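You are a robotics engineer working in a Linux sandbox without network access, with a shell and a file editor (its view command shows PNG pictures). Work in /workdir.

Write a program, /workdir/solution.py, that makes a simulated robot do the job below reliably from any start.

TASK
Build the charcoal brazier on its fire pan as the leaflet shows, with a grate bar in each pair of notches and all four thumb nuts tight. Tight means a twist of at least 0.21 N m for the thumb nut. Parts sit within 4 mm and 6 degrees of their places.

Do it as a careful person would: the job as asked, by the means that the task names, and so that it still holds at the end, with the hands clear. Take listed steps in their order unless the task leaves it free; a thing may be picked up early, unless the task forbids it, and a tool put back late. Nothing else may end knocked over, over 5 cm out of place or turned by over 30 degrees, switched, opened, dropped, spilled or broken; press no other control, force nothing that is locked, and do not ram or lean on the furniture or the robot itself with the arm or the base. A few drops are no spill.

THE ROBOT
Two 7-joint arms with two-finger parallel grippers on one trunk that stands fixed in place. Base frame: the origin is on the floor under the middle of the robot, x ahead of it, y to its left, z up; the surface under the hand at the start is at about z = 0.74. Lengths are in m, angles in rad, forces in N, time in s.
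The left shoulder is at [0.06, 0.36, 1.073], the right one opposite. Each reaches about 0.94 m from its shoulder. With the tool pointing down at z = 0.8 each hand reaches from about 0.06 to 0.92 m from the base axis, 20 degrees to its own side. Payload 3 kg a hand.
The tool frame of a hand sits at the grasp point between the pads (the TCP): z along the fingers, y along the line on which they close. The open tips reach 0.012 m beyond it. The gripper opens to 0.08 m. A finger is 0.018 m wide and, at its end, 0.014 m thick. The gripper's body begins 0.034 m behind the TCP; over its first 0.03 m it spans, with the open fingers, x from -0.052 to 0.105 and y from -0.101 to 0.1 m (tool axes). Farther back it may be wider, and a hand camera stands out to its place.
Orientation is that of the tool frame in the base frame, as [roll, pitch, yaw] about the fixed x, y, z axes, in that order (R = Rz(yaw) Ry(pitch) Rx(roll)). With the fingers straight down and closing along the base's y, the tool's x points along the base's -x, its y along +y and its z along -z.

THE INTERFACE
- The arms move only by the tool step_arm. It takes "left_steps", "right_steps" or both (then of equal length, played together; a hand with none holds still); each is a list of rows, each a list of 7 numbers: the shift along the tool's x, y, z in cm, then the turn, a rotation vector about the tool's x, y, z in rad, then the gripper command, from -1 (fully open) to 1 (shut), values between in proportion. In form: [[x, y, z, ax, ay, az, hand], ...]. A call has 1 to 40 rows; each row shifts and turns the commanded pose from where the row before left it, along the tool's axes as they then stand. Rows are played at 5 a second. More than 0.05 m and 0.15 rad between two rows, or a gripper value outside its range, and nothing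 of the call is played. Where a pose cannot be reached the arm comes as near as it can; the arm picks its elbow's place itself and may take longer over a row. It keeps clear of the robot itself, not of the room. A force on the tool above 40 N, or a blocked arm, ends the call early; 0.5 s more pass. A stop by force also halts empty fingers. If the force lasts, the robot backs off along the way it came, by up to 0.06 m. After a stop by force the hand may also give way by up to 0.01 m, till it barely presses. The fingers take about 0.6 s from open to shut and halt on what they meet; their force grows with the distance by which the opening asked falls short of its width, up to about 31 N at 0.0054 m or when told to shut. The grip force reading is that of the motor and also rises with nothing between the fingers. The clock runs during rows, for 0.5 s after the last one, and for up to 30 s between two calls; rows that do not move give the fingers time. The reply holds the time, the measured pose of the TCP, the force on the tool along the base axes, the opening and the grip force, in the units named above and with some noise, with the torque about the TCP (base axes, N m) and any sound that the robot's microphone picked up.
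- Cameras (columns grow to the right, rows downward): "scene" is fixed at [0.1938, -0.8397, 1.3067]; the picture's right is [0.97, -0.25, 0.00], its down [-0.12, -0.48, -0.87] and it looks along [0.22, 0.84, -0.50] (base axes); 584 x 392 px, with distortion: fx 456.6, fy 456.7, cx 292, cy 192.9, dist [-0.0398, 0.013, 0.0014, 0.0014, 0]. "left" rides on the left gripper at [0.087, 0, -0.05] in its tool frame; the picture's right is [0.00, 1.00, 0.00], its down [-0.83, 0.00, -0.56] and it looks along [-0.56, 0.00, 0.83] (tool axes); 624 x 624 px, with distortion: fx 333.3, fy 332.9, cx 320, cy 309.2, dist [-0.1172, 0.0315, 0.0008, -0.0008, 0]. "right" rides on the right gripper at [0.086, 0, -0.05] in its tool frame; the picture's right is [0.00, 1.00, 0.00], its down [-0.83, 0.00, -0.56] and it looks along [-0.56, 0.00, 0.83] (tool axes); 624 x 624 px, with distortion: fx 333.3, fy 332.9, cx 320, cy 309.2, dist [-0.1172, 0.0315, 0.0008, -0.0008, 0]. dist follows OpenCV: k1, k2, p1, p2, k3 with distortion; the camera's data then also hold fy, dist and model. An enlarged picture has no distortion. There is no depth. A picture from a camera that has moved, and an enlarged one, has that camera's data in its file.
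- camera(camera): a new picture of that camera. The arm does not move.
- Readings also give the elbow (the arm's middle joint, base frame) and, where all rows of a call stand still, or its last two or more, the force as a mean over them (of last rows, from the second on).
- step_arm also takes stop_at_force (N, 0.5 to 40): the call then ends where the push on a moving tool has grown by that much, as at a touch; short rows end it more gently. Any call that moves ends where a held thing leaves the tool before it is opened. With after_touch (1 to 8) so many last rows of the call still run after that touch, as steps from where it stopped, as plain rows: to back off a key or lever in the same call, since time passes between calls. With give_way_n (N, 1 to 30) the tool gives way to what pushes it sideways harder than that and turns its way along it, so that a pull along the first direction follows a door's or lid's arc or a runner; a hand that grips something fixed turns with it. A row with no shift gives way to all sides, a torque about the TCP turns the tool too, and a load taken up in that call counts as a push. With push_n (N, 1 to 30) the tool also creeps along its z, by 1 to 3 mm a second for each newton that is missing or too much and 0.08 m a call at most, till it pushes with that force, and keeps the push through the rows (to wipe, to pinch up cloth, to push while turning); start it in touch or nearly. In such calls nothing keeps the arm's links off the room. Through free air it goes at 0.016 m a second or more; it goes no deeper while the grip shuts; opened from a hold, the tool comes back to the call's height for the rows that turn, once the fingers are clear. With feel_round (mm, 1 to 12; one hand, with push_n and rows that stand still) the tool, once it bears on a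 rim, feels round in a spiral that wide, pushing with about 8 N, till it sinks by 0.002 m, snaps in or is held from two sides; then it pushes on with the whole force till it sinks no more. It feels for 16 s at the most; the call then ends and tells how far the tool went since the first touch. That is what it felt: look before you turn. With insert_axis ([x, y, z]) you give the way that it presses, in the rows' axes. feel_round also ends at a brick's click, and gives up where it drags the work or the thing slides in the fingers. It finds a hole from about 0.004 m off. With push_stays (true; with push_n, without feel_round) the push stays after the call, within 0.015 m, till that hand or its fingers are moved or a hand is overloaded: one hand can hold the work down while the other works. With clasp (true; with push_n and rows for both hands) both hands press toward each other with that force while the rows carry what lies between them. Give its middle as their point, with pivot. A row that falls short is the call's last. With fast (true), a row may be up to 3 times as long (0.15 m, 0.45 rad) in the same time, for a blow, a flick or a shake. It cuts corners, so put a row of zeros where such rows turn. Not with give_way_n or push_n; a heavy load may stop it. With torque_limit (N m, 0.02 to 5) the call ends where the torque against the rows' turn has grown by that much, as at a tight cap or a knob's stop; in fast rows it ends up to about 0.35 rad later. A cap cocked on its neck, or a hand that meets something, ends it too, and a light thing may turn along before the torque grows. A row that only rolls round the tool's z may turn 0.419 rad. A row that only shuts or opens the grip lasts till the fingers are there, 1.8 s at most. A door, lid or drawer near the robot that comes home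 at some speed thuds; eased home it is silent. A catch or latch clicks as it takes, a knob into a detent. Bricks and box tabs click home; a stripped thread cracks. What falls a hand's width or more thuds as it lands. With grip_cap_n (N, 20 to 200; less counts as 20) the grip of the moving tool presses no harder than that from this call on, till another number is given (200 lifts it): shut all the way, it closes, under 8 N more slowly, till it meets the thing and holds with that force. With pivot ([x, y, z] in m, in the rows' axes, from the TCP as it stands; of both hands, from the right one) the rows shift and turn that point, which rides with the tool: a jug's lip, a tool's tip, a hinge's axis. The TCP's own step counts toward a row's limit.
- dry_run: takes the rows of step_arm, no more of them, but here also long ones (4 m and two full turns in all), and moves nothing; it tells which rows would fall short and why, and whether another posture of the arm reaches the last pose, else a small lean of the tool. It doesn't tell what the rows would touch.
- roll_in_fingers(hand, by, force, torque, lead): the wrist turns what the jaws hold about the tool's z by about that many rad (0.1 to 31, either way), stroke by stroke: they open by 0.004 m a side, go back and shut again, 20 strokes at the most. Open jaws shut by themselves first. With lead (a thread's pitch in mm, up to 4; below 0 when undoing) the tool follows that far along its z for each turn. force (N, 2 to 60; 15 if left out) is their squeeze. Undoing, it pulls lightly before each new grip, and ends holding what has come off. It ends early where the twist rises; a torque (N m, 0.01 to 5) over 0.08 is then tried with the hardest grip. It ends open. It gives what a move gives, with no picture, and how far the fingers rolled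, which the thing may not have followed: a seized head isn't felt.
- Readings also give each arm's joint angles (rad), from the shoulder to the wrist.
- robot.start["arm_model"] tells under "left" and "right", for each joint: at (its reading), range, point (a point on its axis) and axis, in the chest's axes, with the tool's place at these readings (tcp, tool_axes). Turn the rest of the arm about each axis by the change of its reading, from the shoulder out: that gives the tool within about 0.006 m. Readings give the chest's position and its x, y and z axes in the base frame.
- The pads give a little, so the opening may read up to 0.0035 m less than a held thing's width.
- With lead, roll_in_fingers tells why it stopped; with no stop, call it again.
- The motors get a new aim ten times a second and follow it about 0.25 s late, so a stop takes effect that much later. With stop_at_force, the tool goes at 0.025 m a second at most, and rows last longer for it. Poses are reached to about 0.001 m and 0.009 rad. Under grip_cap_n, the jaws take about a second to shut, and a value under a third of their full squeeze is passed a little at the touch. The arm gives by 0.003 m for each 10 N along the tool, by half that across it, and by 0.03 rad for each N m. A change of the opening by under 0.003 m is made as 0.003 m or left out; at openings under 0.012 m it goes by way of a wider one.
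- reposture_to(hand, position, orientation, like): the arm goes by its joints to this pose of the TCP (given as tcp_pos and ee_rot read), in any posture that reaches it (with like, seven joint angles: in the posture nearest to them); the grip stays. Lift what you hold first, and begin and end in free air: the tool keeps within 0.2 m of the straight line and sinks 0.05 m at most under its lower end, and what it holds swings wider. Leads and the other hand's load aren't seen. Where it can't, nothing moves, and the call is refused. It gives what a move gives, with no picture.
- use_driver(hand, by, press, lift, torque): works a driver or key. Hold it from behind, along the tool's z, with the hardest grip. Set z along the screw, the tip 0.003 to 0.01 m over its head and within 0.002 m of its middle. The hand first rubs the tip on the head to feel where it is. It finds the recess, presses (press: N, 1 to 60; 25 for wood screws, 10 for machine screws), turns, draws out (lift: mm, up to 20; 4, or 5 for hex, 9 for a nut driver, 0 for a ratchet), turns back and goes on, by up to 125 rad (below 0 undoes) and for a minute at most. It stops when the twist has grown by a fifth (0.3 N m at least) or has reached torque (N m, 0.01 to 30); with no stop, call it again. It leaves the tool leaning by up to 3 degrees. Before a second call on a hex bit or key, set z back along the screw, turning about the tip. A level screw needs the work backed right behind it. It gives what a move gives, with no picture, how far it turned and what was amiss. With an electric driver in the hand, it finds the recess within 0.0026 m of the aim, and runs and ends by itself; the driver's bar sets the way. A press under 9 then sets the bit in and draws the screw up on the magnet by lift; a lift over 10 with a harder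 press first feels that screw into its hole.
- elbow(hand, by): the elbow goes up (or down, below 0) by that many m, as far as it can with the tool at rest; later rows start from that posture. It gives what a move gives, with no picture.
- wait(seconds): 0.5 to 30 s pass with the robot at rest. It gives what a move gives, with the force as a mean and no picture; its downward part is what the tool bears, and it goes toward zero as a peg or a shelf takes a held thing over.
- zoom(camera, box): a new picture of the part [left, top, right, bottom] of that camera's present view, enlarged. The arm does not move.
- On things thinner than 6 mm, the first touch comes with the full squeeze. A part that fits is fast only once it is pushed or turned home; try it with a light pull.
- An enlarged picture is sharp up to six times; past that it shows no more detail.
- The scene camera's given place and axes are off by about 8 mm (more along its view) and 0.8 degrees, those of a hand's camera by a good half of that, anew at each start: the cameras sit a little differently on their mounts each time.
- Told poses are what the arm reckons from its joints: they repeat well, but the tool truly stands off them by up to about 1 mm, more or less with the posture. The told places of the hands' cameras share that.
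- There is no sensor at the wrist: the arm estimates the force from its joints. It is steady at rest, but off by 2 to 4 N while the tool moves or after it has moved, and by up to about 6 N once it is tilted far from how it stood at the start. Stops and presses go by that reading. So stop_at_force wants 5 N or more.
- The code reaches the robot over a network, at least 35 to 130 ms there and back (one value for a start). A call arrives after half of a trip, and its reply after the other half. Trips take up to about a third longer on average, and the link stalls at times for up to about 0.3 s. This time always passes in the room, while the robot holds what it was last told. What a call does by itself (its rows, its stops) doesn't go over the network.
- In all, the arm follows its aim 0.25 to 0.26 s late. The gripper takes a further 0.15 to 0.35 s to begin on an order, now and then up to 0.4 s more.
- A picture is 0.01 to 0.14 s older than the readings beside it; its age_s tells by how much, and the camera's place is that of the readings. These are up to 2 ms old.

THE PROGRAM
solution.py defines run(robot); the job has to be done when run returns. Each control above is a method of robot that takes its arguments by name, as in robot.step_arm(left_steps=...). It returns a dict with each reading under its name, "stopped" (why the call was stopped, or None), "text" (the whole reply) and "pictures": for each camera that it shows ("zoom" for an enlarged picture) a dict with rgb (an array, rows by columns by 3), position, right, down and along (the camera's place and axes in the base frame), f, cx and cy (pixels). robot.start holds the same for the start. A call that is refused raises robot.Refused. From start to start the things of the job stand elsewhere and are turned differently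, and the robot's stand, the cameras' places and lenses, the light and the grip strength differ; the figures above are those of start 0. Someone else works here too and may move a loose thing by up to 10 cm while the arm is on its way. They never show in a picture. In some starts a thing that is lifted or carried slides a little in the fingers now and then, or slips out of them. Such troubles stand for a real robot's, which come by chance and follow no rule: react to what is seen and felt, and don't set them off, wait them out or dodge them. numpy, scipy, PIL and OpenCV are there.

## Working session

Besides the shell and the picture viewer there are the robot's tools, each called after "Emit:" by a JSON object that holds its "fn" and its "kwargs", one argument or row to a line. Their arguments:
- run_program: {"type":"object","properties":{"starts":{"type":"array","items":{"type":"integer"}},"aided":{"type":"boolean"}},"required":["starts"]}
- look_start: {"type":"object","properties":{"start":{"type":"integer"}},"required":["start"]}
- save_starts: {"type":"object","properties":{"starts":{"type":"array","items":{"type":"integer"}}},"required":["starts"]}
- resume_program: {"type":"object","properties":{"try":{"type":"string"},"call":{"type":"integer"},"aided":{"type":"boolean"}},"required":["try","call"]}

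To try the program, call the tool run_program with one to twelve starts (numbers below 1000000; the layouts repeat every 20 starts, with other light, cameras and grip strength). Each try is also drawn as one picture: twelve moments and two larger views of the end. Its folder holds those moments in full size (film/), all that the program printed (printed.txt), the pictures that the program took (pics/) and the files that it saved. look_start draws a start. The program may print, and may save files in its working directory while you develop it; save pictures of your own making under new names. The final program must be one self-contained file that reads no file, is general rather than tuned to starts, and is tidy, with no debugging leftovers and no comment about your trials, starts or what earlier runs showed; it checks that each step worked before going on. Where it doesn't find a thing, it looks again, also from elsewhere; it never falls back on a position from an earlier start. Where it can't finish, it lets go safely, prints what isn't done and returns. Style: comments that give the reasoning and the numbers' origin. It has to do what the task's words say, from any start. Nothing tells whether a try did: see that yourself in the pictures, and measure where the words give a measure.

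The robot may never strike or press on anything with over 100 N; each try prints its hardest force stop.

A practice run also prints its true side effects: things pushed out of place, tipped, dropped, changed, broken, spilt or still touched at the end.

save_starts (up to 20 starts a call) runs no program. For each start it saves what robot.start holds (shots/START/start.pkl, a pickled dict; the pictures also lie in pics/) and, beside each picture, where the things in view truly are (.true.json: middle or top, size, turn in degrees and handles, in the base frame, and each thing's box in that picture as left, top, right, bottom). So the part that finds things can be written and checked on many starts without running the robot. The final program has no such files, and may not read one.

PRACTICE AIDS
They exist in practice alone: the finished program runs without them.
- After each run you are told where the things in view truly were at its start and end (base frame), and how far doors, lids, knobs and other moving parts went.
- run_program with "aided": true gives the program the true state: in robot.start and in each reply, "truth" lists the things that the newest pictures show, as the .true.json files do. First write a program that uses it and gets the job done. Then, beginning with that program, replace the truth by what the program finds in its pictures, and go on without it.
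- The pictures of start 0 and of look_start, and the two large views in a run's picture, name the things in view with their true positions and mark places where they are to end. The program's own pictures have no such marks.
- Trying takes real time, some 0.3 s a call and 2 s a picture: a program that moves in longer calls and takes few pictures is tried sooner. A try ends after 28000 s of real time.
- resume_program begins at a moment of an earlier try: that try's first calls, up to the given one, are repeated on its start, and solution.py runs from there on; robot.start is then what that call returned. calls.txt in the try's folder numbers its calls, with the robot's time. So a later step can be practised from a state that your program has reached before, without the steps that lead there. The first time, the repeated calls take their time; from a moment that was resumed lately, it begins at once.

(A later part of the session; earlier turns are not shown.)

```bash
cd /workdir && cat src/c_arm.py src/d_find.py src/e_bench.py
```

```text
# ---------------------------------------------------------------- moving

OVER = np.diag([-1.0, 1.0, -1.0])  # from the tool's axes to the hand's and back
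OPEN = 0.08
LOW = TABLE_Z + 0.15  # nothing but the leaflet stands taller than this
CRUISE = 1.1  # at this height the hand and what it holds pass over everything, the leaflet included
CAMERA = pose(-0.087, 0, 0.05)  # the camera's place on the hand
WRIST = pose(z=0.21)  # and that of the wrist's middle


class Arm:
    """One arm. Its poses are the hand's true ones, as far as the calibration tells them."""

    def __init__(self, robot, side):
        self.robot, self.side = robot, side
        self.sign = 1 if side == "left" else -1
        self.model = robot.start["arm_model"][side]
        self.chest = np.array(robot.start["chest position"])
        self.shoulder = self.chest + self.model["point"][0]
        self.home = pose(0.5, self.sign * 0.25, CRUISE)
        self.errors = np.zeros(14)
        self.held = None  # the thing in the fingers, with its pose in the hand's frame
        self.gripped = 0.0  # the opening when it was taken
        self.read(robot.start)
        self.asked = min(self.opening, OPEN)

    def read(self, reply):
        self.told = np.eye(4)
        self.told[:3, :3] = Rotation.from_euler("xyz", reply[self.side + "_ee_rot"]).as_matrix() @ OVER
        self.told[:3, 3] = reply[self.side + "_tcp_pos"]
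        self.joints = np.array(reply[self.side + "_joint angles"])
        self.opening = reply[self.side + "_width"]
        self.force = np.array(reply[self.side + "_contact_force"])
        self.torque = np.array(reply[self.side + "_ft_torque"])
        return reply

    def joint_axes(self):
        """For each joint, the [shift, turn] in the base frame that one radian of it gives the hand;
        last, that of the whole arm standing higher."""
        T, twists = pose(*self.chest), []
        for axis, point, turn in zip(self.model["axis"], self.model["point"], self.joints - self.model["at"]):
            direction = T[:3, :3] @ axis
            twists.append(np.r_[np.cross(apply(T, point), direction), direction])
            T = T @ pose(*point) @ nudge(np.r_[0, 0, 0, np.array(axis) * turn]) @ inv(pose(*point))
        return np.array(twists + [[0, 0, 1, 0, 0, 0]])

    @property
    def T(self):
        return nudge(self.errors[6:] @ self.joint_axes()) @ self.told

    def levelled(self, T):
        """The pose to ask for so that the fingers truly stand at T's height. The joints tell that to 1 mm;
        the calibration is worse at it, since it cannot tell a low hand from a low camera."""
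        return shift(T, [0, 0, self.T[2, 3] - self.told[2, 3]])

    def wrist_roll(self, T):
        """The last joint's angle from the middle of its range, roughly, for a hand that points down."""
        bearing = np.arctan2(*(T[:3, 3] - self.shoulder)[1::-1])
        return wrap(self.sign * (yaw_of(T) - bearing) - np.mean(self.model["range"][6]))

    def radius(self, T):
        """How far out from the shoulder the wrist stands."""
        return np.linalg.norm((T @ WRIST)[:2, 3] - self.shoulder[:2])

    def fold(self, T):
        """How far the wrist stands inside the circle on which the elbow comes to the end of its range.
        The farther in, the more the arm has to twist sideways to get there."""
        return max(0.295 - self.radius(T), 0)

    def crowds(self, T):
        """Whether the wrist could brush the other arm's shoulder, which the dry run does not always tell.
        Their housings stand out by some 0.11 m each."""
        return np.linalg.norm((T @ WRIST)[:2, 3] - self.shoulder[:2] * [1, -1]) < 0.24

    def wrist_room(self, T, points):
        """The room of the wrist's housing, which stands out 0.15 m toward the elbow and 0.13 m to a side.
        It clears the brazier by itself while the hand points straight down."""
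        toward = apply(inv(T), self.shoulder)
        return room([box((-50, 150), 130, (150, 270))], T @ pose(yaw=np.arctan2(toward[1], toward[0])), points)

    def strain(self, T):
        """0 for the most comfortable pose, 1 at the ends of the wrist's roll and of the arm's reach."""
        return np.linalg.norm([self.wrist_roll(T) / 2.7, (self.radius(T) - 0.535) / 0.28, 2 * self.crowds(T)], 4)

    def between(self, A, B, stride, swing=0.14):
        """Poses from A to B, A left out. The yaw goes the way round that the wrist allows. Downward the
        usual stride is cut to 10 mm: a blow from above then ends at some 80 N, although a stop comes 0.25 s late."""
        turn = angles(B) - angles(A)
        ends = np.array([self.wrist_roll(A), self.wrist_roll(B)])
        # Near the ends of its range only the joint itself tells at which of them the wrist now stands.
        now = self.joints[6] - np.mean(self.model["range"][6])
        unturned = np.abs(wrap(np.array([yaw_of(A), yaw_of(B)]) - yaw_of(self.told))) < 0.05
        rolled = self.sign * np.diff(np.where(unturned, now + wrap(ends - now), ends))[0]
        turn[0] = rolled + wrap(turn[0] - rolled)
        way = B[:3, 3] - A[:3, 3]
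        count = int(max(np.linalg.norm(way) / stride, -way[2] / max(0.01, stride / 4), np.abs(turn).sum() / swing)) + 1
        return [pose(*(A[:3, 3] + way * k), *(angles(A) + turn * k)) for k in np.arange(1, count + 1) / count]

    def rows(self, targets, stride, swing=0.14, start=None):
        poses = [self.T if start is None else start]
        for target in targets:
            poses += self.between(poses[-1], target, stride, swing)
        steps = [inv(A) @ B for A, B in zip(poses, poses[1:])]
        return [[*(OVER @ S[:3, 3] * 100), *(OVER @ Rotation.from_matrix(S[:3, :3]).as_rotvec()), self.command()]
                for S in steps]

    def command(self):
        return 1 - 2 * self.asked / OPEN

    def play(self, rows, exact=True, **options):
        """Play rows; returns why they were stopped, or None. Unless exact, they may fall short."""
        for first in range(0, len(rows), 40):
            chunk = [[float(value) for value in row] for row in rows[first:first + 40]]
            reply = self.read(self.robot.step_arm(**{self.side + "_steps": chunk}, **options))
            if self.held and self.opening < self.gripped / 2:
                name, self.held = self.held.shape.name, None
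                raise Trouble(f"the {name} slipped out of the fingers")
            if reply["stopped"]:
                return reply["stopped"].split(";")[0]
            if exact and "out of reach" in reply["text"]:
                raise Trouble(f"the {self.side} arm could not reach where it was sent")
        return None

    def still(self, count):
        return [[0, 0, 0, 0, 0, 0, self.command()]] * count

    def move(self, *targets, stride=0.04, start=None, **options):
        # The row at rest lets the arm catch up, so that a picture taken next fits the readings.
        stopped = self.play(self.rows(targets, stride, start=start) + self.still(1), **options)
        if stopped:
            raise Trouble(f"the {self.side} arm was stopped: {stopped}")

    def rise(self, by, stride=0.04):
        """Go straight up or, close to the arm's foot or to the end of a joint's range, as nearly so as it can."""
        top = self.T[2, 3] + by
        while by > 0:
            self.move(shift(self.T, [0, 0, by]), stride=stride, exact=False)
            # A row that falls short ends its call, so the rest is asked for again as long as that helps.
            rest = top - self.T[2, 3]
            by = rest if 5 * MM < rest < by - 2 * MM else 0

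    def approach(self, target, heights):
        """Come down over a target in stages. The joints' friction leaves the hand some 0.5 mm off
        after each, now this way and now that, so only the mean of these errors is corrected.
        Returns the pose from which the next rows are to be reckoned."""
        start = self.T
        for count, height in enumerate(heights, 2):
            stage = shift(target, [0, 0, height])
            stopped = self.play(self.rows([stage], 5 * MM, start=start) + self.still(1), stop_at_force=10)
            # Within the last 3 mm, that is a fingertip on the table and does no harm.
            if stopped and self.T[2, 3] > stage[2, 3] + 3 * MM:
                raise Trouble(f"the {self.side} hand met something on its way down")
            error = inv(stage) @ self.T
            start = stage @ nudge(np.r_[error[:3, 3], Rotation.from_matrix(error[:3, :3]).as_rotvec()] / (count - 1))
        return start

    def reaches(self, *targets):
        if any(self.crowds(T) for A, B in zip(targets, targets[1:] + targets[-1:]) for T in self.between(A, B, 0.03)):
            return False
        rows = [[float(value) for value in row] for row in self.rows(targets, 0.3, 0.8)]
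        try:
            return "every row is in reach" in self.robot.dry_run(**{self.side + "_steps": rows})["text"]
        except self.robot.Refused:  # the way is too long to be tried
            return False

    def swing(self, T, joints):
        """Rise above everything and go on by the joints to a pose, in the posture nearest to the given one."""
        self.rise(CRUISE - 0.01 - self.T[2, 3])
        if self.T[2, 3] < LOW + 0.06:  # on such a way the hand may sink by 0.05
            raise Trouble(f"the {self.side} hand cannot be lifted clear")
        turned = Rotation.from_matrix(T[:3, :3] @ OVER).as_euler("xyz").tolist()
        reply = self.read(self.robot.reposture_to(hand=self.side, position=T[:3, 3].tolist(), orientation=turned, like=joints))
        if reply["stopped"]:
            raise Trouble(f"the {self.side} arm was stopped as it swung round")

    def unwind(self):
        """Go home, with the elbow on top and the rolling joints near the middle of their ranges."""
        self.swing(self.home, [0.25, 0, 0, 2.1, 0, 1.0, 0.25])

    def park(self):
        """Turn the arm outward from the upper arm on, so that shoulder and elbow are out of the other arm's way."""
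        self.swing(pose(0.37, self.sign * 0.78, CRUISE, self.sign * 0.95), [0, -0.16, -0.89, 2.11, -0.14, 1.14, 0.12])

    def grip(self, opening):
        self.asked = opening
        return self.play(self.still(3))

    def roll(self, by, torque):
        """Turn a nut down its thread, stroke by stroke, till it takes that torque; ends open."""
        reply = self.read(self.robot.roll_in_fingers(hand=self.side, by=float(by), force=30, torque=torque, lead=PITCH / MM))
        self.asked = self.opening
        return reply

    def look(self):
        return View(self.robot.camera(camera=self.side)["pictures"][self.side], self)

    def zoom(self, view, points, margin):
        """An enlarged picture of some points and a margin round them, from a view just taken."""
        points = np.reshape(points, (-1, 3))
        size = view.rgb.shape[0]
        uv = view.project(points).clip(0, size)
        # Past six times there is no more detail.
        half = np.clip(np.ptp(uv, axis=0).max() / 2 + margin * view.scale(points).max(), size / 12, size / 2)
        middle = ((uv.min(0) + uv.max(0)) / 2).clip(half, size - half)
        frame = [int(value) for value in (*(middle - half), *(middle + half))]
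        return View(self.robot.zoom(camera=self.side, box=frame)["pictures"]["zoom"], self)


def viewpoint(target, distance, yaw=0.0, tilt=0.0, lean=0.0, up=0.2):
    """The hand's pose that has the target at a distance before the camera, a little above the
    picture's middle, where the fingers do not hide it. The camera looks 0.6 rad off the tool's z."""
    turned = pose(0, 0, 0, yaw, tilt, lean)
    sight = turned[:3, :3] @ [np.sin(0.6 - up), 0, -np.cos(0.6 - up)]
    return shift(turned, np.asarray(target) - distance * sight) @ inv(CAMERA)


def calibrate(arm, pan, sightings):
    """Solve for the errors of the arm's camera and joints, and for the pan's place, such that
    the stud tips fall on the pixels where they were seen. Returns each sighting's misfit."""
    spread = np.r_[np.full(3, 6 * MM), np.full(3, 0.01), np.full(7, 0.002), MM, 0.05, 0.05, 0.2]
    start = pan.T

    def misfit(x):
        x = x * spread
        pan.T = pose(*(start[:2, 3] + x[14:16]), TABLE_Z, yaw_of(start) + x[16])
        tips = [stud.at for stud in studs_of(pan)]
        rows = []
        for view, index, pixel in sightings:
            view.correct(x[:14])
            rows.append((view.project(tips[index]) - pixel) / view.scale(tips[index]))
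        return np.array(rows)

    def cost(x):
        # A sighting is good to about 0.15 mm; one that is far off is a false match and counts little.
        rows = misfit(x) / (0.15 * MM)
        size = np.linalg.norm(rows, axis=1, keepdims=True) + 1e-9
        return np.r_[(rows / size * np.sqrt(2 * soft ** 2 * (np.hypot(1, size / soft) - 1))).ravel(), x]

    x = np.r_[arm.errors, 0, 0, 0] / spread
    for soft in (10, 1):
        x = least_squares(cost, x, max_nfev=25).x
    arm.errors = (x * spread)[:14]
    return np.linalg.norm(misfit(x), axis=1)


def place_pan(pan, sightings):
    """The pan's pose from sightings of its studs, and how many of them agree with it. The height
    is given some play, since the told place of the camera is off by up to 1 mm."""
    def posed(x, rise=0.0):
        return pose(*(pan.at[:2] + x[:2]), TABLE_Z + rise, yaw_of(pan.T) + x[2] / 0.15)

    def misfit(x):
        tips = [stud.at for stud in studs_of(Thing(PAN, posed(x, x[3])))]
        rows = [(view.project(tips[i]) - pixel) / view.scale(tips[i]) for view, i, pixel in sightings]
        return np.r_[np.ravel(rows), 0.2 * x[3]]

    result = least_squares(misfit, np.zeros(4), loss="soft_l1", f_scale=0.2 * MM, x_scale=MM)
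    return posed(result.x), np.sum(np.linalg.norm(result.fun[:-1].reshape(-1, 2), axis=1) < 0.7 * MM)


# ---------------------------------------------------------------- finding things

BENCH = (0.15, -0.68), (0.92, 0.75)  # the part of the table that the arms can work on
SEEN = 0.5  # true parts score 0.6 to 0.9, chance matches up to 0.4
FAINT = 0.35  # the same limit for large outlines, which chance matches far worse


def tint_error(views, thing):
    """How far the colour along a thing's middle line is from its kind's."""
    points = apply(thing.T, np.linspace(-0.8, 0.8, 30)[:, None] * [thing.shape.half[0], 0, 0])
    colours = [sample(view.rgb, view.project(points)[None])[0][view.shows(points)] for view in views]
    colours = np.log(np.vstack(colours) + 5.0)
    if len(colours) == 0:
        return 0.0
    return np.linalg.norm(np.median(colours[:, [0, 2]] - colours[:, [1]], axis=0) - thing.shape.tint)


def search(views, shape, stance, screens):
    """The likeliest places, with their scores, of a thing that rests as stance says (its pose
    at x = y = yaw = 0). Its top outline proposes places, a fit of all its edges judges them."""
    edges = moved(shape.edges, stance)
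    level = edges[np.abs(edges[:, 5]) < 0.1]
    top = np.median(level[level[:, 2] > level[:, 2].max() - 3.5 * MM, 2])
    outline = level[np.abs(level[:, 2] - top) < MM]
    half = np.abs(outline[:, :2]).max(axis=0)
    pixel = 1.5 * MM if half.max() < 0.06 else 2 * MM
    turn = 1.3 * pixel / half.max()
    yaws = np.arange(0, shape.period, turn) if shape.period else [0]
    found = []
    # There are four of a kind at the most; three times as many proposals allow for chance matches.
    for x, y, yaw in Plan(views, top, *BENCH, pixel).matches(outline, yaws, 13, np.maximum(half / 2, 4 * MM)):
        place = pose(x, y, 0, yaw)
        freedom = [max(2 * MM, half[0] / 15), 2 * MM, 0, 0, 0, turn if shape.period else 0]
        T, mark = fit(views, shape, place @ stance, freedom, screens, about=place, step=1.5 * MM)
        thing = Thing(shape, T)
        if shape.tint is not None:
            # Sun and sky shift a tint by up to 0.15; a shadow on the yellow table is 0.3 off grey.
            mark -= max(0, tint_error(views, thing) - 0.15)
        if not any(screen.touches(thing, -3 * MM) for screen in screens):
            found.append((mark, thing))
    kept = []
    for mark, thing in sorted(found, key=lambda pair: -pair[0]):
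        if not any(thing.touches(other, 2 * MM) for _, other in kept):
            kept.append((mark, thing))
    return kept


def search_wheel(views, ground, screens):
    """A nut that stands on its rim somewhere on that stretch of the table, or None. Its shiny rim shows
    few edges, so it is sought by its colour: brass has about half as much blue for its green as the table."""
    height = TABLE_Z + WHEEL.half[2]
    points = np.dstack(np.broadcast_arrays(*np.meshgrid(*[np.arange(low, high, 3 * MM) for low, high in ground.T]), height))
    total, count = np.zeros(points.shape[:2]), np.zeros(points.shape[:2])
    for view in views:
        colour = np.log(sample(view.rgb, view.project(points)) + 10.0)
        seen, yellow = view.shows(points, screens), colour[..., 1] - colour[..., 2]
        if seen.any():
            total += seen * (yellow - np.median(yellow[seen]))
            count += seen
    # The mean over three cells and over the views, of which one alone counts half.
    brass = cv2.blur(total / np.maximum(count, 2), (3, 3))
    brass[np.min([thing.distance(points) for thing in screens], axis=0) < 4 * MM] = 0
    if brass.max() < 0.45:  # such a nut scores some 0.65, the leaflet's print up to 0.4
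        return None
    middle = points.reshape(-1, 3)[brass.argmax()]
    T, _ = max((fit(views, WHEEL, pose(*middle, yaw), [8 * MM, 8 * MM, 0, 0, 0, 0.4], screens, step=1.5 * MM)
                for yaw in np.arange(8) * np.pi / 4), key=lambda match: match[1])
    return Thing(WHEEL, T)


def fit_held(views, shape, T, slide):
    """Fit a part in the fingers, given its expected pose in the hand's frame. The fingers centre it
    across to within the calibration's 1.5 mm; along them it may have slid or pivoted by slide."""
    hand = views[0].hand
    T = hand @ T
    if shape.end is None:
        T, _ = fit(views, shape, T, [slide, 1.5 * MM, slide, 0, 0, 0], about=hand, step=0.6 * MM)
        if slide > 3 * MM:
            T, _ = fit(views, shape, T, [slide, 0, slide, 0, slide / 0.04, 0], about=hand, step=0.6 * MM)
        freedom = [MM / 4, MM / 4, MM / 4, 0.005, 0.005, 0.005 if shape.period else 0]
        T, mark = fit(views, shape, T, freedom, about=hand, step=0.5 * MM)
        return inv(hand) @ T, mark
    # The long edges of the top tell all but the place along them. The end under the camera tells
    # that, and is fitted by itself so as not to be outvoted.
    lengthwise = shape.edges[np.abs(shape.edges[:, 3]) > 0.999]
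    ridge = shape.with_edges(lengthwise[np.isclose(lengthwise[:, 2], np.median(lengthwise[lengthwise[:, 2] > 0, 2]))])
    T, _ = fit(views, ridge, T, [0, 1.5 * MM, slide, 0, 0, 0.01], about=hand, step=0.4 * MM)
    T, side_mark = fit(views, ridge, T, [0, MM / 4, slide, 0, slide / 0.05, 0.003], about=hand, step=0.3 * MM)
    T, end_mark = fit(views, shape.with_edges(shape.end), T, [slide + 2 * MM, 0, 0, 0, 0, 0], step=0.3 * MM)
    return inv(hand) @ T, min(side_mark, end_mark)


# A part rests on the table or, if it was dropped, maybe on the pan or the rack, on the walls and the grate, or on a rail.
LEVELS = np.array([0, 23, 108.5, 122]) * MM


def cloud(things):
    return np.vstack([np.zeros((0, 3))] + [apply(thing.T, thing.shape.skin) for thing in things])


def room(boxes, T, points):
    """The least distance between boxes at a pose and a cloud of points, up to 40 mm."""
    points = apply(inv(T), points)
    near = points[box_distance(points, np.array([np.min(boxes, axis=(0, 1)), np.max(boxes, axis=(0, 1))])) < 0.04]
    return min(box_distance(near, bounds).min(initial=0.04) for bounds in boxes)


class Bench:
    """What is known to stand where."""

    def __init__(self):
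        self.pan = self.leaflet = self.rack = None
        self.loose = []
        self.built = []  # with their poses in the pan's frame
        self.slots = list(SLOTS)  # those whose plate is not built in yet
        self.misses = []  # each reach that was in vain: the arm, the hand's pose and where the part was thought to be
        self.forgiven = 0  # so many of the first of them count against their own pose only
        self.ground = np.zeros((0, 2))  # two corners of the stretch of table on which things were seen to stand

    def brazier(self, finished=False):
        parts = PLACES if finished else self.built
        return [self.pan] + studs_of(self.pan) + [Thing(part.shape, self.pan.T @ part.T) for part in parts]

    def fixtures(self, finished=False):
        return (self.brazier(finished) if self.pan else []) + list(filter(None, (self.leaflet, self.rack)))

    def things(self, but=None, finished=False):
        return self.fixtures(finished) + [thing for thing in self.loose if thing is not but]

    def obstacles(self, part):
        """What could be in the way of a hand at a part: all else that stands higher than its underside."""
        points = cloud(self.things(but=part))
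        return points[points[:, 2] > part.at[2] - part.shape.half[2] + 2 * MM]

    def missing(self, kind):
        """How many parts of a kind are neither built in nor found."""
        return sum(place.shape is kind for place in PLACES) - sum(part.shape.kind is kind for part in self.built + self.loose)

    def misses_at(self, thing):
        return sum(np.linalg.norm(thing.at - at) < 0.02 for _, _, at in self.misses)

    def doubt(self, arm, T):
        """How often an arm has reached in vain with its wrist there; it counts twice if the hand was turned alike.
        What a folded arm reaches depends on the way it came, so one miss speaks against all such poses."""
        gaps = [apart(T @ WRIST, hand @ WRIST) for who, hand, _ in self.misses if who is arm]
        count = sum(1 + (angle < 0.2) for distance, angle in gaps if distance < 0.015)
        if not arm.fold(T):
            return count
        return 2 * count + 3 * any(who is arm and arm.fold(hand) for who, hand, _ in self.misses[self.forgiven:])

    def forgive(self):
        """When no way is left, what has failed before may yet be the only one: first the poses like it, then itself."""
        if self.forgiven == len(self.misses):
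            self.misses.clear()
        self.forgiven = len(self.misses)

    def bears(self, thing):
        """Whether the table is known to reach under the middle half of a thing, so that it cannot fall off."""
        points = apply(thing.T, thing.shape.skin / 2)[:, :2]
        return np.all((points > self.ground[0] - 0.01) & (points < self.ground[1] + 0.01))

    def could_lie(self, thing):
        """Whether a thing that seems to lie above the table rests on something and is not a built part over again."""
        twins = [part for part in self.brazier() if part.shape is thing.shape.kind]
        return (any(thing.touches(support, 3 * MM) for support in self.fixtures())
                and all(apart(part.T, thing.T)[0] > 0.02 for part in twins))

    def note_built(self, part, origin):
        self.built.append(part)
        if part.shape in (WIND, SIDE):
            emptied = min(self.slots, key=lambda slot: apart(self.rack.T @ slot[1], origin)[0])
            self.slots = [slot for slot in self.slots if slot is not emptied]

    def find_pan(self, views):
        """Find the pan to within some 5 mm; returns whether it was seen. Bare, it shows by its rim. Once parts
        hide that, it is sought together with them near its last place."""
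        if self.built:
            whole = group("brazier", [(PAN, np.eye(4))] + [(part.shape, part.T) for part in self.built], np.pi)
            # One wide search would be so coarse as to take one grate bar for the next.
            T, mark = max((fit(views, whole, self.pan.T @ pose(x, y), [0.025, 0.025, 0, 0, 0, 0.25], step=2 * MM)
                           for x, y in itertools.product(np.arange(-2, 3) * 0.04, repeat=2)), key=lambda match: match[1])
        else:
            plan = Plan(views, TABLE_Z + 31 * MM, (0.15, -0.3), (0.8, 0.5), 3 * MM)
            x, y, yaw = plan.matches(PAN.edges, np.radians(np.arange(-90, 90, 2)), 1, (0.05, 0.05))[0]
            T, mark = fit(views, PAN, pose(x, y, TABLE_Z, yaw), [6 * MM, 6 * MM, 15 * MM, 0, 0, 0.03], step=2 * MM)
        if mark > FAINT:
            self.pan = Thing(PAN, pose(T[0, 3], T[1, 3], TABLE_Z, yaw_of(T)))
        return mark > FAINT

    def find_plates(self, views):
        """The plates that are still in the rack. Full, it shows by their edges; emptier, only faintly and by its
        slots, so then it is sought near its last place, from which it can have been moved by 0.1 m."""
        screens, stack = self.brazier(), group("rack", [(RACK, np.eye(4))] + self.slots, 2 * np.pi)
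        racks = [rack for shape in (stack, RACK) for _, rack in search(views, shape, pose(z=TABLE_Z), screens)[:2]]
        if self.rack:
            racks = [self.rack] + [rack for rack in racks if apart(rack.T, self.rack.T)[0] < 0.12]
        T, mark = max((fit(views, stack, rack.T @ turn, [5 * MM, 5 * MM, 0, 0, 0, 0.05], screens, step=1.5 * MM)
                       for rack in racks for turn in turns(RACK)), key=lambda match: match[1], default=(None, 0))
        if mark < FAINT / (2 if self.rack else 1):
            return []
        self.rack = Thing(RACK, T)
        return [Thing(shape, T @ slot) for shape, slot in self.slots]

    def update(self, views):
        """Find everything but the pan in pictures of the whole table."""
        # The leaflet is read from the robot's side, so it stands somewhere behind the pan.
        foot = pose(self.pan.at[0] + 0.25, self.pan.at[1], TABLE_Z)
        T, mark = fit(views, LEAFLET, foot @ LEAFLET_STANCE, [0.12, 0.22, 0, 0, 0, 0.4], about=foot, step=3 * MM)
        if mark > FAINT:
            self.leaflet = Thing(LEAFLET, T)
        self.loose = self.find_plates(views) if self.slots else []
        # Fallen posts come last, since a bar or a rail with its shadow can pass for one.
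        for level, shape in itertools.product(LEVELS, (POST, RAIL, BAR, NUT, UPTURNED, FALLEN)):
            if self.missing(shape.kind):
                found = search(views, shape, pose(z=TABLE_Z + level + shape.half[2]), self.things())
                # A weak match that was reached for in vain was a chance one.
                found = [thing for mark, thing in found
                         if mark > SEEN + 0.05 * min(self.misses_at(thing), 3) and (level == 0 or self.could_lie(thing))]
                self.loose += found[:self.missing(shape.kind)]
        points = np.vstack([self.ground, cloud(self.loose + [self.pan])[:, :2]])
        self.ground = np.array([points.min(axis=0), points.max(axis=0)])
        if self.missing(NUT):
            self.loose += filter(None, [search_wheel(views, self.ground + [[-0.06], [0.06]], self.things())])
```

```bash
cd /workdir && sed -n 1,460p src/f_build.py
```

```text
# ---------------------------------------------------------------- building

class Handling:
    """How a kind of part is taken and set, in mm: its width between the fingers, the grasp point's
    place along and above its middle, and how far above its seat it first meets the brazier."""

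    def __init__(self, width, along, above, entry):
        self.width, self.entry, self.opening = width * MM, entry * MM, (width + 12) * MM
        self.grasp = pose(along * MM, 0, above * MM)

    def holds(self, opening):
        """The pads give, so on the part the opening reads up to 3.5 mm less than its width."""
        return max(self.width - 4 * MM, MM / 2) < opening < self.width + 2 * MM


# Posts and plates are taken 5 mm under their tops, so that the hand stays above the stud tips;
# flat parts with the fingertips some 3 mm above the table, where they would jam. Long parts are taken
# so far off their middle that one end lies under the camera, which can then tell where they sit in the fingers.
HANDLING = {POST: Handling(26, 0, 40, 114), WIND: Handling(2.5, -18, 38, 90), SIDE: Handling(2.5, 2, 38, 90),
            BAR: Handling(10, -35, 7, 14), RAIL: Handling(26, -14, 10.5, 24), NUT: Handling(27.5, 0, 8, 16),
            FALLEN: Handling(26, 0, 3, 0), UPTURNED: Handling(27.5, 0, 8, 16)}
PLATES = WIND, SIDE
LYING_NUTS = NUT, UPTURNED
# How far off its middle a part can be carried: from about 0.15 N m on, its weight swings it down in the fingers.
LEVER = {BAR: 55 * MM, RAIL: 38 * MM, FALLEN: 30 * MM}
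# Leaning 42 degrees toward one end of a fallen post, the hand clears the table both now and when the post stands.
LEANING = pose(30 * MM, 0, 5.5 * MM, 0, 0.74)
BESIDE = 1.7 * STUD_XY[3]  # this far from the pan's middle a part hangs some 50 mm outside its rim
THREAD = 9 * MM  # a nut drops onto its stud till it stands this high above the rail
NUT_TOP = TABLE_Z + PLACES[-1].at[2] + NUT.half[2]  # when it is tight
PITCH = 1.25 * MM  # of an M8 thread
TWIST = 0.3  # N m; the task's 0.21 and the 0.09 by which the wrist's reading scatters
TRIES = 12  # for each step


def dip(tilt):
    """How much lower the corner of a fingertip comes when the hand is tilted, with 2 mm of width to spare."""
    return (12 * (np.cos(tilt) - 1) + 11 * abs(np.sin(tilt))) * MM


def rough_grasps(shape):
    """Grasps that will do to move a part about, the surest first. Tilted further, the hand would
    meet the part or the table."""
    spots = np.array([0, 0.5, -0.5, 1, -1]) * LEVER[shape] if shape in LEVER else [0]
    return [turn @ pose(along, 0, HANDLING[shape].grasp[2, 3] + dip(tilt), 0, tilt)
            for along in spots for tilt in (0, 0.3, -0.2, 0.55) for turn in turns(shape)]


def presses(shape):
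    """The ways to set the fingertips on a lying part so as to drag it, the surest first: (opening, the hand's pose on
    the part, the steps that the part can make). Pressed in its middle it slides any way; pressed near one end it
    trails, or swings about the other. Fingertips that stand apart keep it from turning; tilted, they bear on their edges."""
    length, top, step = shape.half[0], shape.boxes[0][1, 2], 15 * MM
    moves = {0: [pose(x, y) for x, y in itertools.product((0, step, -step), repeat=2)]}
    for end in (length, -length) if shape.period else ():
        moves[0.8 * end] = [pose(np.copysign(step, end))] + [pose(-end) @ pose(yaw=side * step / end / 2) @ pose(end)
                                                             for side in (1, -1)]
    slants = ((0, 0), (0.3, 0), (-0.3, 0), (0.55, 0), (-0.45, 0), (0, 0.25), (0, -0.25), (0, 0.45), (0, -0.45))
    for (tilt, lean), spot, quarters in itertools.product(slants, moves, (1, 3, 0, 2)):
        opening = max((length - abs(spot)) / 3 if quarters % 2 and not lean else 0, 4 * MM)
        edge = pose(9 * MM * np.sign(tilt), -16 * MM * np.sign(lean), -12 * MM)
        yield opening, pose(spot, 0, top, quarters * np.pi / 2, tilt, lean) @ inv(edge), moves[spot]


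def cell(T):
    """A pose on the table, rounded to 8 mm and 0.05 rad."""
    return tuple(np.round([T[0, 3] / 0.008, T[1, 3] / 0.008, yaw_of(T) / 0.05]))


def spread(start, steps, free):
    """The paths from a pose by such steps over free poses, the shortest first; up to some 0.3 m of them."""
    paths, seen = [[start]], {cell(start)}
    for path in itertools.islice(paths, 400):
        yield path
        for T in [path[-1] @ step for step in steps]:
            if cell(T) not in seen and free(T):
                paths.append(path + [T])
            seen.add(cell(T))


def righted(T):
    """The pose of a plate in its slot, with its lean taken out."""
    return pose(*(T @ PLATE_FOOT)[:3, 3], yaw_of(T)) @ inv(PLATE_FOOT)


def misplacement(part, place):
    """Distance and angle of a part from its place."""
    turn = yaw_of(inv(place.T) @ part.T)
    spare = turn - wrap(turn, part.shape.period) if part.shape.period else turn
    return apart(place.T @ pose(yaw=spare), part.T)


def sits_well(part, place):
    """The task allows 4 mm and 6 degrees; the rest is left for the measurement's error."""
    if part is None:
        return False
    distance, angle = misplacement(part, place)
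    return distance < 3 * MM and angle < np.radians(4)


class Builder:
    def __init__(self, robot):
        self.robot = robot
        self.arms = [Arm(robot, "left"), Arm(robot, "right")]
        self.arm = self.arms[1]  # the one at work
        self.bench = Bench()
        self.pan_for = {}  # each arm has its own idea of the pan's place, up to 2 mm from the other's
        self.origin = None  # where the part in hand was taken from
        self.slid = np.zeros(3)  # how far the brazier has been moved on purpose
        self.glances = itertools.cycle((0, 0.5, -0.5))  # the hand's yaw, another for each survey

    # ------------------------------------------------------------ getting about

    def use(self, arm):
        """Put an arm to work; the other waits at its side. A working arm's elbow drifts round to
        where it costs reach, so it is set right once the upper arm has rolled by 1 rad."""
        if arm is not self.arm:
            self.arm.park()
        if arm is not self.arm or abs(arm.joints[2]) > 1:
            self.arm = arm
            arm.unwind()
        if arm in self.pan_for:
            self.bench.pan.T = self.pan_for[arm]

    def route(self, *stops):
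        """Up, across and down: above all parts, wherever they may stand, and 20 mm clear of the leaflet."""
        arm, obstacles = self.arm, cloud(self.bench.things())
        boxes = hand_boxes(arm.opening)
        if arm.held:
            skin = cloud([arm.held])
            boxes.append(np.array([skin.min(axis=0), skin.max(axis=0)]))
        corners = np.vstack([list(itertools.product(*bounds.T)) for bounds in boxes])
        depth = -min((corners @ T[2, :3]).min() for T in stops)
        for height in np.r_[np.arange(LOW + depth, CRUISE, 0.02), CRUISE]:
            level = [shift(T, [0, 0, max(0, height - T[2, 3])]) for T in stops]
            if all(room(boxes, T, obstacles) > 0.02 for A, B in zip(level, level[1:]) for T in arm.between(A, B, 0.03)):
                break
        return level + [stops[-1]]

    def detours(self, target):
        """Ways that take the held part round the brazier rather than over it, as poses to go by; the best first."""
        arm, pan = self.arm, self.bench.pan
        start, end = (np.r_[apply(T, arm.held.at)[:2], TABLE_Z] for T in (arm.T, target))

        def cost(way):
            # A stretch over the pan counts tenfold; one in front of it, along the table's edge, fourfold.
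            legs = [np.linspace(a, b, 40) for a, b in zip((start, *way), (*way, end))]
            weights = [np.select([pan.distance(leg) < 0.01, leg[:, 0] < pan.at[0] - 0.12], [10, 4], 1).mean() for leg in legs]
            return sum(0.02 + np.linalg.norm(leg[-1] - leg[0]) * weight for leg, weight in zip(legs, weights))

        corners = apply(pan.T, np.c_[np.sign(STUD_XY) * BESIDE, np.zeros(4)])
        ways = sorted((way for count in range(3) for way in itertools.permutations(corners, count)), key=cost)
        return [[shift(target, corner - end) for corner in way] for way in itertools.takewhile(len, ways[:6])]

    def plan(self, *targets):
        """A way that the arm can go through these poses, if need be by the middle of its reach; None if there is none."""
        arm, stops = self.arm, (self.arm.T, *targets)
        # Bars and nuts are what could fall in between the walls, out of the hand's reach.
        detours = self.detours(targets[0]) if arm.held and arm.held.shape.kind in (BAR, NUT) else []
        for via in detours + [[], [pose(0.5, arm.sign * 0.2, 1.0, -arm.sign * 0.8)]]:
            path = [T for start, target in zip(stops, targets) for T in self.route(start, *via, target)]
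            if arm.reaches(*path):
                return path
        return None

    def visit(self, target):
        """Go there if the arm can; returns whether it did."""
        path = self.plan(target)
        if path:
            self.arm.move(*path)
        return bool(path)

    def travel(self, target):
        """Go there; if there is no way from this posture, by way of the home posture."""
        if not self.visit(target):
            self.arm.unwind()
            if not self.visit(target):
                raise Trouble(f"the {self.arm.side} arm finds no way to where it is needed")

    def can_visit(self, arm, *spots):
        obstacles = cloud(self.bench.things())
        if self.bench.doubt(arm, spots[0]) > 2 or any(arm.wrist_room(T, obstacles) < 5 * MM for T in spots):
            return False
        self.use(arm)
        return bool(self.plan(*spots))

    # ------------------------------------------------------------ looking round

    def find_pan(self):
        for x, y in ((0.45, 0.08), (0.5, -0.05), (0.5, 0.2)):
            if self.visit(viewpoint((x, y, TABLE_Z), 0.48, tilt=0.2)) and self.bench.find_pan([self.arm.look()]):
                self.pan_for = {}
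                return
        raise Trouble("the fire pan was not found")

    def sight_stud(self, view, index, reach):
        """An enlarged picture of a stud's tip and the tip's pixel in it, or None."""
        stud = studs_of(self.bench.pan)[index]
        if not view.shows(stud.at):
            return None
        close = self.arm.zoom(view, stud.at, 0.02)
        T, mark = fit([close], STUD, stud.T, [reach, reach, 0, 0, 0, 0], self.bench.brazier()[5:], step=0.4 * MM)
        return (close, index, close.project(T[:3, 3])) if mark > 0.4 else None

    def calibrate(self):
        """Look at the stud tips from far and near and with the hand turned all ways."""
        arm, pan, sightings = self.arm, self.bench.pan, []
        arm.errors = np.zeros(14)
        quarter = -arm.sign * np.pi / 2
        stations = [(None, yaw * quarter, tilt) for yaw, tilt in ((0, 0.35), (1, 0.35), (2, 0.35), (1, -0.1), (0, -0.1))]
        stations += [(index, yaw * quarter, 0) for index, yaw in ((0, 0), (1, 1), (3, 2), (2, 1))]
        for index, yaw, tilt in stations:
            if index is None:
                station = viewpoint(pan.at + [0, 0, STUD_TOP], 0.27, yaw, tilt)
            else:
                station = viewpoint(studs_of(pan)[index].at, 0.14, yaw, tilt, up=0.05)
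            if arm.radius(station) < 0.32 or not arm.reaches(station):
                continue
            arm.move(station)
            view = arm.look()
            # The camera's given place may be 16 mm off at this range until two stations have corrected it.
            seen = [self.sight_stud(view, i, 16 * MM if len(sightings) < 8 else 8 * MM)
                    for i in (range(4) if index is None else [index])]
            sightings += filter(None, seen)
            if sightings:
                misfit = calibrate(arm, pan, sightings)
        if len(sightings) < 12 or np.median(misfit) > 0.6 * MM:
            raise Trouble(f"the {arm.side} camera could not be calibrated")
        self.pan_for[arm] = pan.T

    def overview(self, yaw):
        """Four steep pictures that cover the arm's half of the table."""
        arm = self.arm
        arm.asked = OPEN
        return [arm.look() for x, y in ((0.66, 0.15), (0.43, 0.15), (0.43, 0.45), (0.66, 0.45))
                if self.visit(pose(x, 0.06 + arm.sign * y, CRUISE, yaw, 0.33))]

    def prepare(self, again):
        """Find the pan, calibrate both cameras on it and find the parts."""
        if again:
            self.free_hand()
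        self.use(self.arms[0])
        self.find_pan()
        views, yaw = [], next(self.glances)
        for arm in self.arms:
            self.use(arm)
            self.calibrate()
            views += self.overview(yaw)
        self.bench.update(views)

    def survey(self):
        views, yaw = [], next(self.glances)
        for arm in sorted(self.arms, key=lambda arm: arm is not self.arm):
            self.use(arm)
            views += self.overview(yaw)
        self.bench.update(views)

    def measure_pan(self, yaw=0.0):
        """The pan is loose, so its studs are sighted anew before each part goes in."""
        arm, pan = self.arm, self.bench.pan
        self.travel(viewpoint(pan.at + [0, 0, STUD_TOP], 0.27, yaw, up=0.28))
        view = arm.look()
        for reach in (4 * MM, 14 * MM):
            sightings = list(filter(None, (self.sight_stud(view, index, reach) for index in range(4))))
            T, agreeing = place_pan(pan, sightings) if sightings else (pan.T, 0)
            if agreeing >= 3:
                pan.T = self.pan_for[arm] = T
                return
        raise Trouble("the fire pan is no longer where it was")

    def close_views(self, part):
        """Enlarged pictures of a part from two of its corners, since a plate seen along its length
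        tells little of its ends and its height."""
        arm, shape, views, sides = self.arm, part.shape, [], []
        stations = [(viewpoint(part.at + [0, 0, shape.half[2]], 0.15 + 0.6 * shape.half[0],
                               yaw_of(part.T) + (side + 0.5) * np.pi / 2, tilt), side, tilt)
                    for side in range(4) for tilt in (0, 0.3)]
        arm.asked = OPEN
        for station, side, _ in sorted(stations, key=lambda entry: arm.strain(entry[0]) + entry[2]):
            if len(views) < 2 and side not in sides and room(hand_boxes(OPEN), station, cloud(self.bench.things())) > 0.02:
                if self.visit(station):
                    views.append(arm.zoom(arm.look(), apply(part.T, shape.edges[:, :3]), 0.015))
                    sides.append(side)
        return views

    def locate_plate(self, plate):
        """Measure a plate in the rack. It can slide along its slot, and lean in it by 0.1 rad to either side."""
        shape, screens = plate.shape, self.bench.things(but=plate)
        for _ in range(2):
            views, foot = self.close_views(plate), righted(plate.T) @ PLATE_FOOT
            T, _ = max((fit(views, shape, foot @ pose(lean=lean) @ inv(PLATE_FOOT), [0.05, 0.012, 0, 0, 0, 0.06], screens, foot)
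                        for lean in (0, 0.1, -0.1)), key=lambda match: match[1])
            T, mark = fit(views, shape, T, [MM, 2 * MM, 0, 0.05, 0, 0.01], screens, T @ pose(z=shape.half[2]))
            # Far from where it was expected, a match may be a chance one, and an end may lie outside the pictures.
            near = apart(T, plate.T)[0] < 15 * MM
            if mark < (shape.seen if near else 0.38):
                raise Trouble(f"the {shape.name} is no longer where it was")
            plate.T = T
            if near:
                break

    def relocate(self, part, reach):
        """Measure a resting part again from where the hand stands, and see which way up a nut lies."""
        shape, view = part.shape, self.arm.look()
        if shape.half[0] < 0.05:
            view = self.arm.zoom(view, apply(part.T, shape.edges[:, :3]), reach)
        # From above, a plate's ends do not show.
        freedom = [reach * (shape not in PLATES), reach, 0, 0, 0, min(0.15, reach / shape.half[0]) if shape.period else 0]
        screens, about = self.bench.things(but=part), pose(*part.at, yaw_of(part.T))
        T, mark, shape = max(((*fit([view], option, part.T, freedom, screens, about), option)
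                              for option in (LYING_NUTS if shape in LYING_NUTS else (shape,))), key=lambda match: match[1])
        if mark < shape.seen:
            raise Trouble(f"the {part.shape.name} is no longer where it was")
        part.shape, part.T = shape, T

    def measure_held(self):
        """Find out where the part sits in the fingers; returns whether a long one seems to have slid."""
        arm, held, shape = self.arm, self.arm.held, self.arm.held.shape
        view = arm.look()
        expected = pose(held.at[0], 0, held.at[2])
        if shape.end is None:
            spots = [apply(expected, shape.edges[:, :3])]
        else:
            top = held.at[2] + shape.half[2]
            spots = [apply(expected, shape.end[:, :3]), [[-0.03, 0, top], [0.06, 0, top]]]
        views = [arm.zoom(view, apply(view.hand, points), 8 * MM) for points in spots]
        # A wide search meets more chance matches, so it has to be clearly the better one.
        narrow, wide = (fit_held(views, shape, expected, slide) for slide in (2 * MM, 8 * MM))
        T, mark = wide if wide[1] > narrow[1] + 0.12 else narrow
        if mark < 0.3:
            raise Trouble(f"the {shape.name} sits askew in the fingers")
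        slid = False
        if shape.end is not None:
            # The camera judges the near end's height to about 1.2 mm, and a plate's far worse. So a part counts
            # as level, as it was taken, unless it is flat and that end has clearly moved. Lengthwise the
            # camera is about as sure as the place where the part was taken, so a small difference is split.
            along, _, up = (apply(T, shape.end[:, :3]) - apply(expected, shape.end[:, :3])).mean(axis=0)
            slid = abs(up) > (7 if shape in PLATES else 4) * MM
            if shape in PLATES or not slid:
                along -= np.clip(along / 2, -1.5 * MM, 1.5 * MM)
                T = pose(expected[0, 3] + along, T[1, 3], expected[2, 3], yaw_of(T))
        held.T = T
        return slid

    def inspect(self, place):
        """The part that lies at or near a place, in the pan's frame, or None."""
        shape, goal = place.shape, self.bench.pan.T @ place.T
        views = self.close_views(Thing(shape, goal))
        screens = [thing for thing in self.bench.brazier() if apart(thing.T, goal)[0] > 5 * MM]
        if not views:
            raise Trouble(f"the {shape.name}'s place cannot be looked at")
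        turn = min(0.8, 4 * MM / shape.half[0] + (shape is POST)) if shape.period else 0
        fits = [fit(views, shape, goal, [2 * MM, 2 * MM, 2 * MM, 0, 0, turn], screens, step=0.7 * MM)]
        # A part that did not go home stands higher, a long one with one end or with both.
        slope = 12 * MM / shape.half[0] if shape.end is not None else 0
        fits.append(fit(views, shape, shift(goal, [0, 0, 8 * MM]), [4 * MM, 3 * MM, 8 * MM, 0, slope, turn / 2],
                        screens, step=0.7 * MM))
        T, mark = max(fits, key=lambda pair: pair[1])
        T[2, 3] = max(T[2, 3], goal[2, 3])  # nothing can lie lower than its place
        return Thing(shape, inv(self.bench.pan.T) @ T) if mark > 0.4 else None

    # ------------------------------------------------------------ taking and setting

    def take(self, part, grasp):
        arm, how = self.arm, HANDLING[part.shape]
        self.bench.misses.append((arm, part.T @ grasp, part.at))
        if part.shape in PLATES:
            self.locate_plate(part)
        arm.asked = how.opening
        self.travel(shift(part.T @ grasp, [0, 0, 0.13]))
        self.relocate(part, 8 * MM)
        arm.move(shift(part.T @ grasp, [0, 0, 0.035]), stride=5 * MM, stop_at_force=10)
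        self.relocate(part, 3 * MM)
        arm.approach(arm.levelled(part.T @ grasp), [0.025, 0])
        arm.grip(0)
        if not how.holds(arm.opening):
            arm.grip(how.opening)
            raise Trouble(f"the {part.shape.name} did not come between the fingers")
        arm.held, arm.gripped = Thing(part.shape, inv(arm.T) @ part.T), arm.opening
        self.bench.misses.pop()
        if part in self.bench.loose:
            self.bench.loose.remove(part)
            self.origin = righted(part.T) if part.shape in PLATES else part.T
            arm.rise(0.025, stride=0.01)
        else:
            arm.rise(how.entry + 0.01, stride=5 * MM)

    def lower(self, seat, entry, start=None):
        """Lower the hand to a seat, slowly where the part enters and where it lands; without a start
        from approach, straight down. Returns how far above the seat it came to rest."""
        arm, rows, last = self.arm, [], start
        if start is None:
            last, seat = arm.T, shift(arm.T, [0, 0, seat[2, 3] - arm.T[2, 3]])
        for height, stride in ((entry - 20 * MM, 1.5 * MM), (5 * MM, 4 * MM), (-3 * MM, 1.5 * MM)):
            target = shift(seat, [0, 0, max(height, -3 * MM)])
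            if target[2, 3] < last[2, 3]:
                rows += arm.rows([target], stride, start=last)
                last = target
        arm.play(rows, stop_at_force=7)
        return arm.T[2, 3] - seat[2, 3]

    def feel_home(self, seat, short, near):
        """A bore leaves 0.5 mm of play, so where it has caught on its stud, short of its seat, the hand feels
        round; not near the seat, though, where that would only drag the pan. Returns whether it got there."""
        for _ in range(3):
            if short > near:
                self.arm.play(self.arm.still(5), push_n=8, feel_round=2)
                short = self.lower(seat, 0)
        return short <= near

    def thread_on(self, seat, entry):
        """Bring a post or a nut down over its stud."""
        start = self.arm.approach(seat, entry + np.array([28, 19, 11, 4]) * MM)
        return self.feel_home(seat, self.lower(seat, entry, start), min(6 * MM, entry / 2))

    def probe(self, seat, entry, sag):
        """Lead a long part in by small steps, since 5 N under one end would pivot it in the fingers
        and only readings at rest are that fine. Returns 0 if it went in, else the way along the hand
        (1 or -1) that leads off the end where it landed."""
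        arm = self.arm
        last = arm.approach(seat, entry + sag + np.array([20, 13, 6]) * MM)
        force, torque = arm.force, arm.torque
        for height in np.arange(entry + sag + 4.5 * MM, max(entry - 15 * MM, 4 * MM), -1.5 * MM):
            target = shift(seat, [0, 0, height])
            arm.play(arm.rows([target], 0.01, start=last) + arm.still(2))
            last = target
            # The ends are some 0.11 m from the fingers. In free air the sum below scatters by up to 4 N.
            push, tipping = (arm.force - force) @ seat[:3, :3], (arm.torque - torque) @ seat[:3, 1] / 0.11
            if push[2] + abs(tipping) > 5.5:
                return 1 if push[0] + tipping > 0 else -1
        return 0

    def slot_in(self, seat, entry):
        """Bring a plate, bar or rail down into its seat. Their lead-ins catch an error of about 2 mm,
        so after a landing the next try lies that far to a side."""
        arm, way = self.arm, 0
        sag = 12 * MM if arm.held.shape in PLATES else 0  # of the 17 mm by which the fingers hold it, unseen
        for along, across in ((0, 0), (1, 0), (-1, 0), (0, 1), (0, -1), (2, 0)):
            aim = seat @ pose(way * along * 1.7 * MM, across * 1.3 * MM)
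            landed = self.probe(aim, entry, sag)
            if not landed and arm.held.shape is RAIL:
                # The studs thicken below their threads, 8 mm above the rail's seat.
                return self.feel_home(aim, self.lower(aim, 0), 3 * MM)
            if not landed:
                # The force estimate of a moving arm may stop it for nothing, so it is given a second go.
                return any(self.lower(aim, 0) < sag + 5 * MM for _ in range(2))
            way = way or landed
            arm.rise(seat[2, 3] + entry + sag + 20 * MM - arm.T[2, 3], stride=5 * MM)
        return False

    def release(self):
        arm = self.arm
        arm.held = None
        arm.grip(arm.opening + 10 * MM)
        arm.rise(0.06, stride=0.02)

    def set_down(self, T):
        """Set the held part on the table, or a plate back in the rack, by touch."""
```

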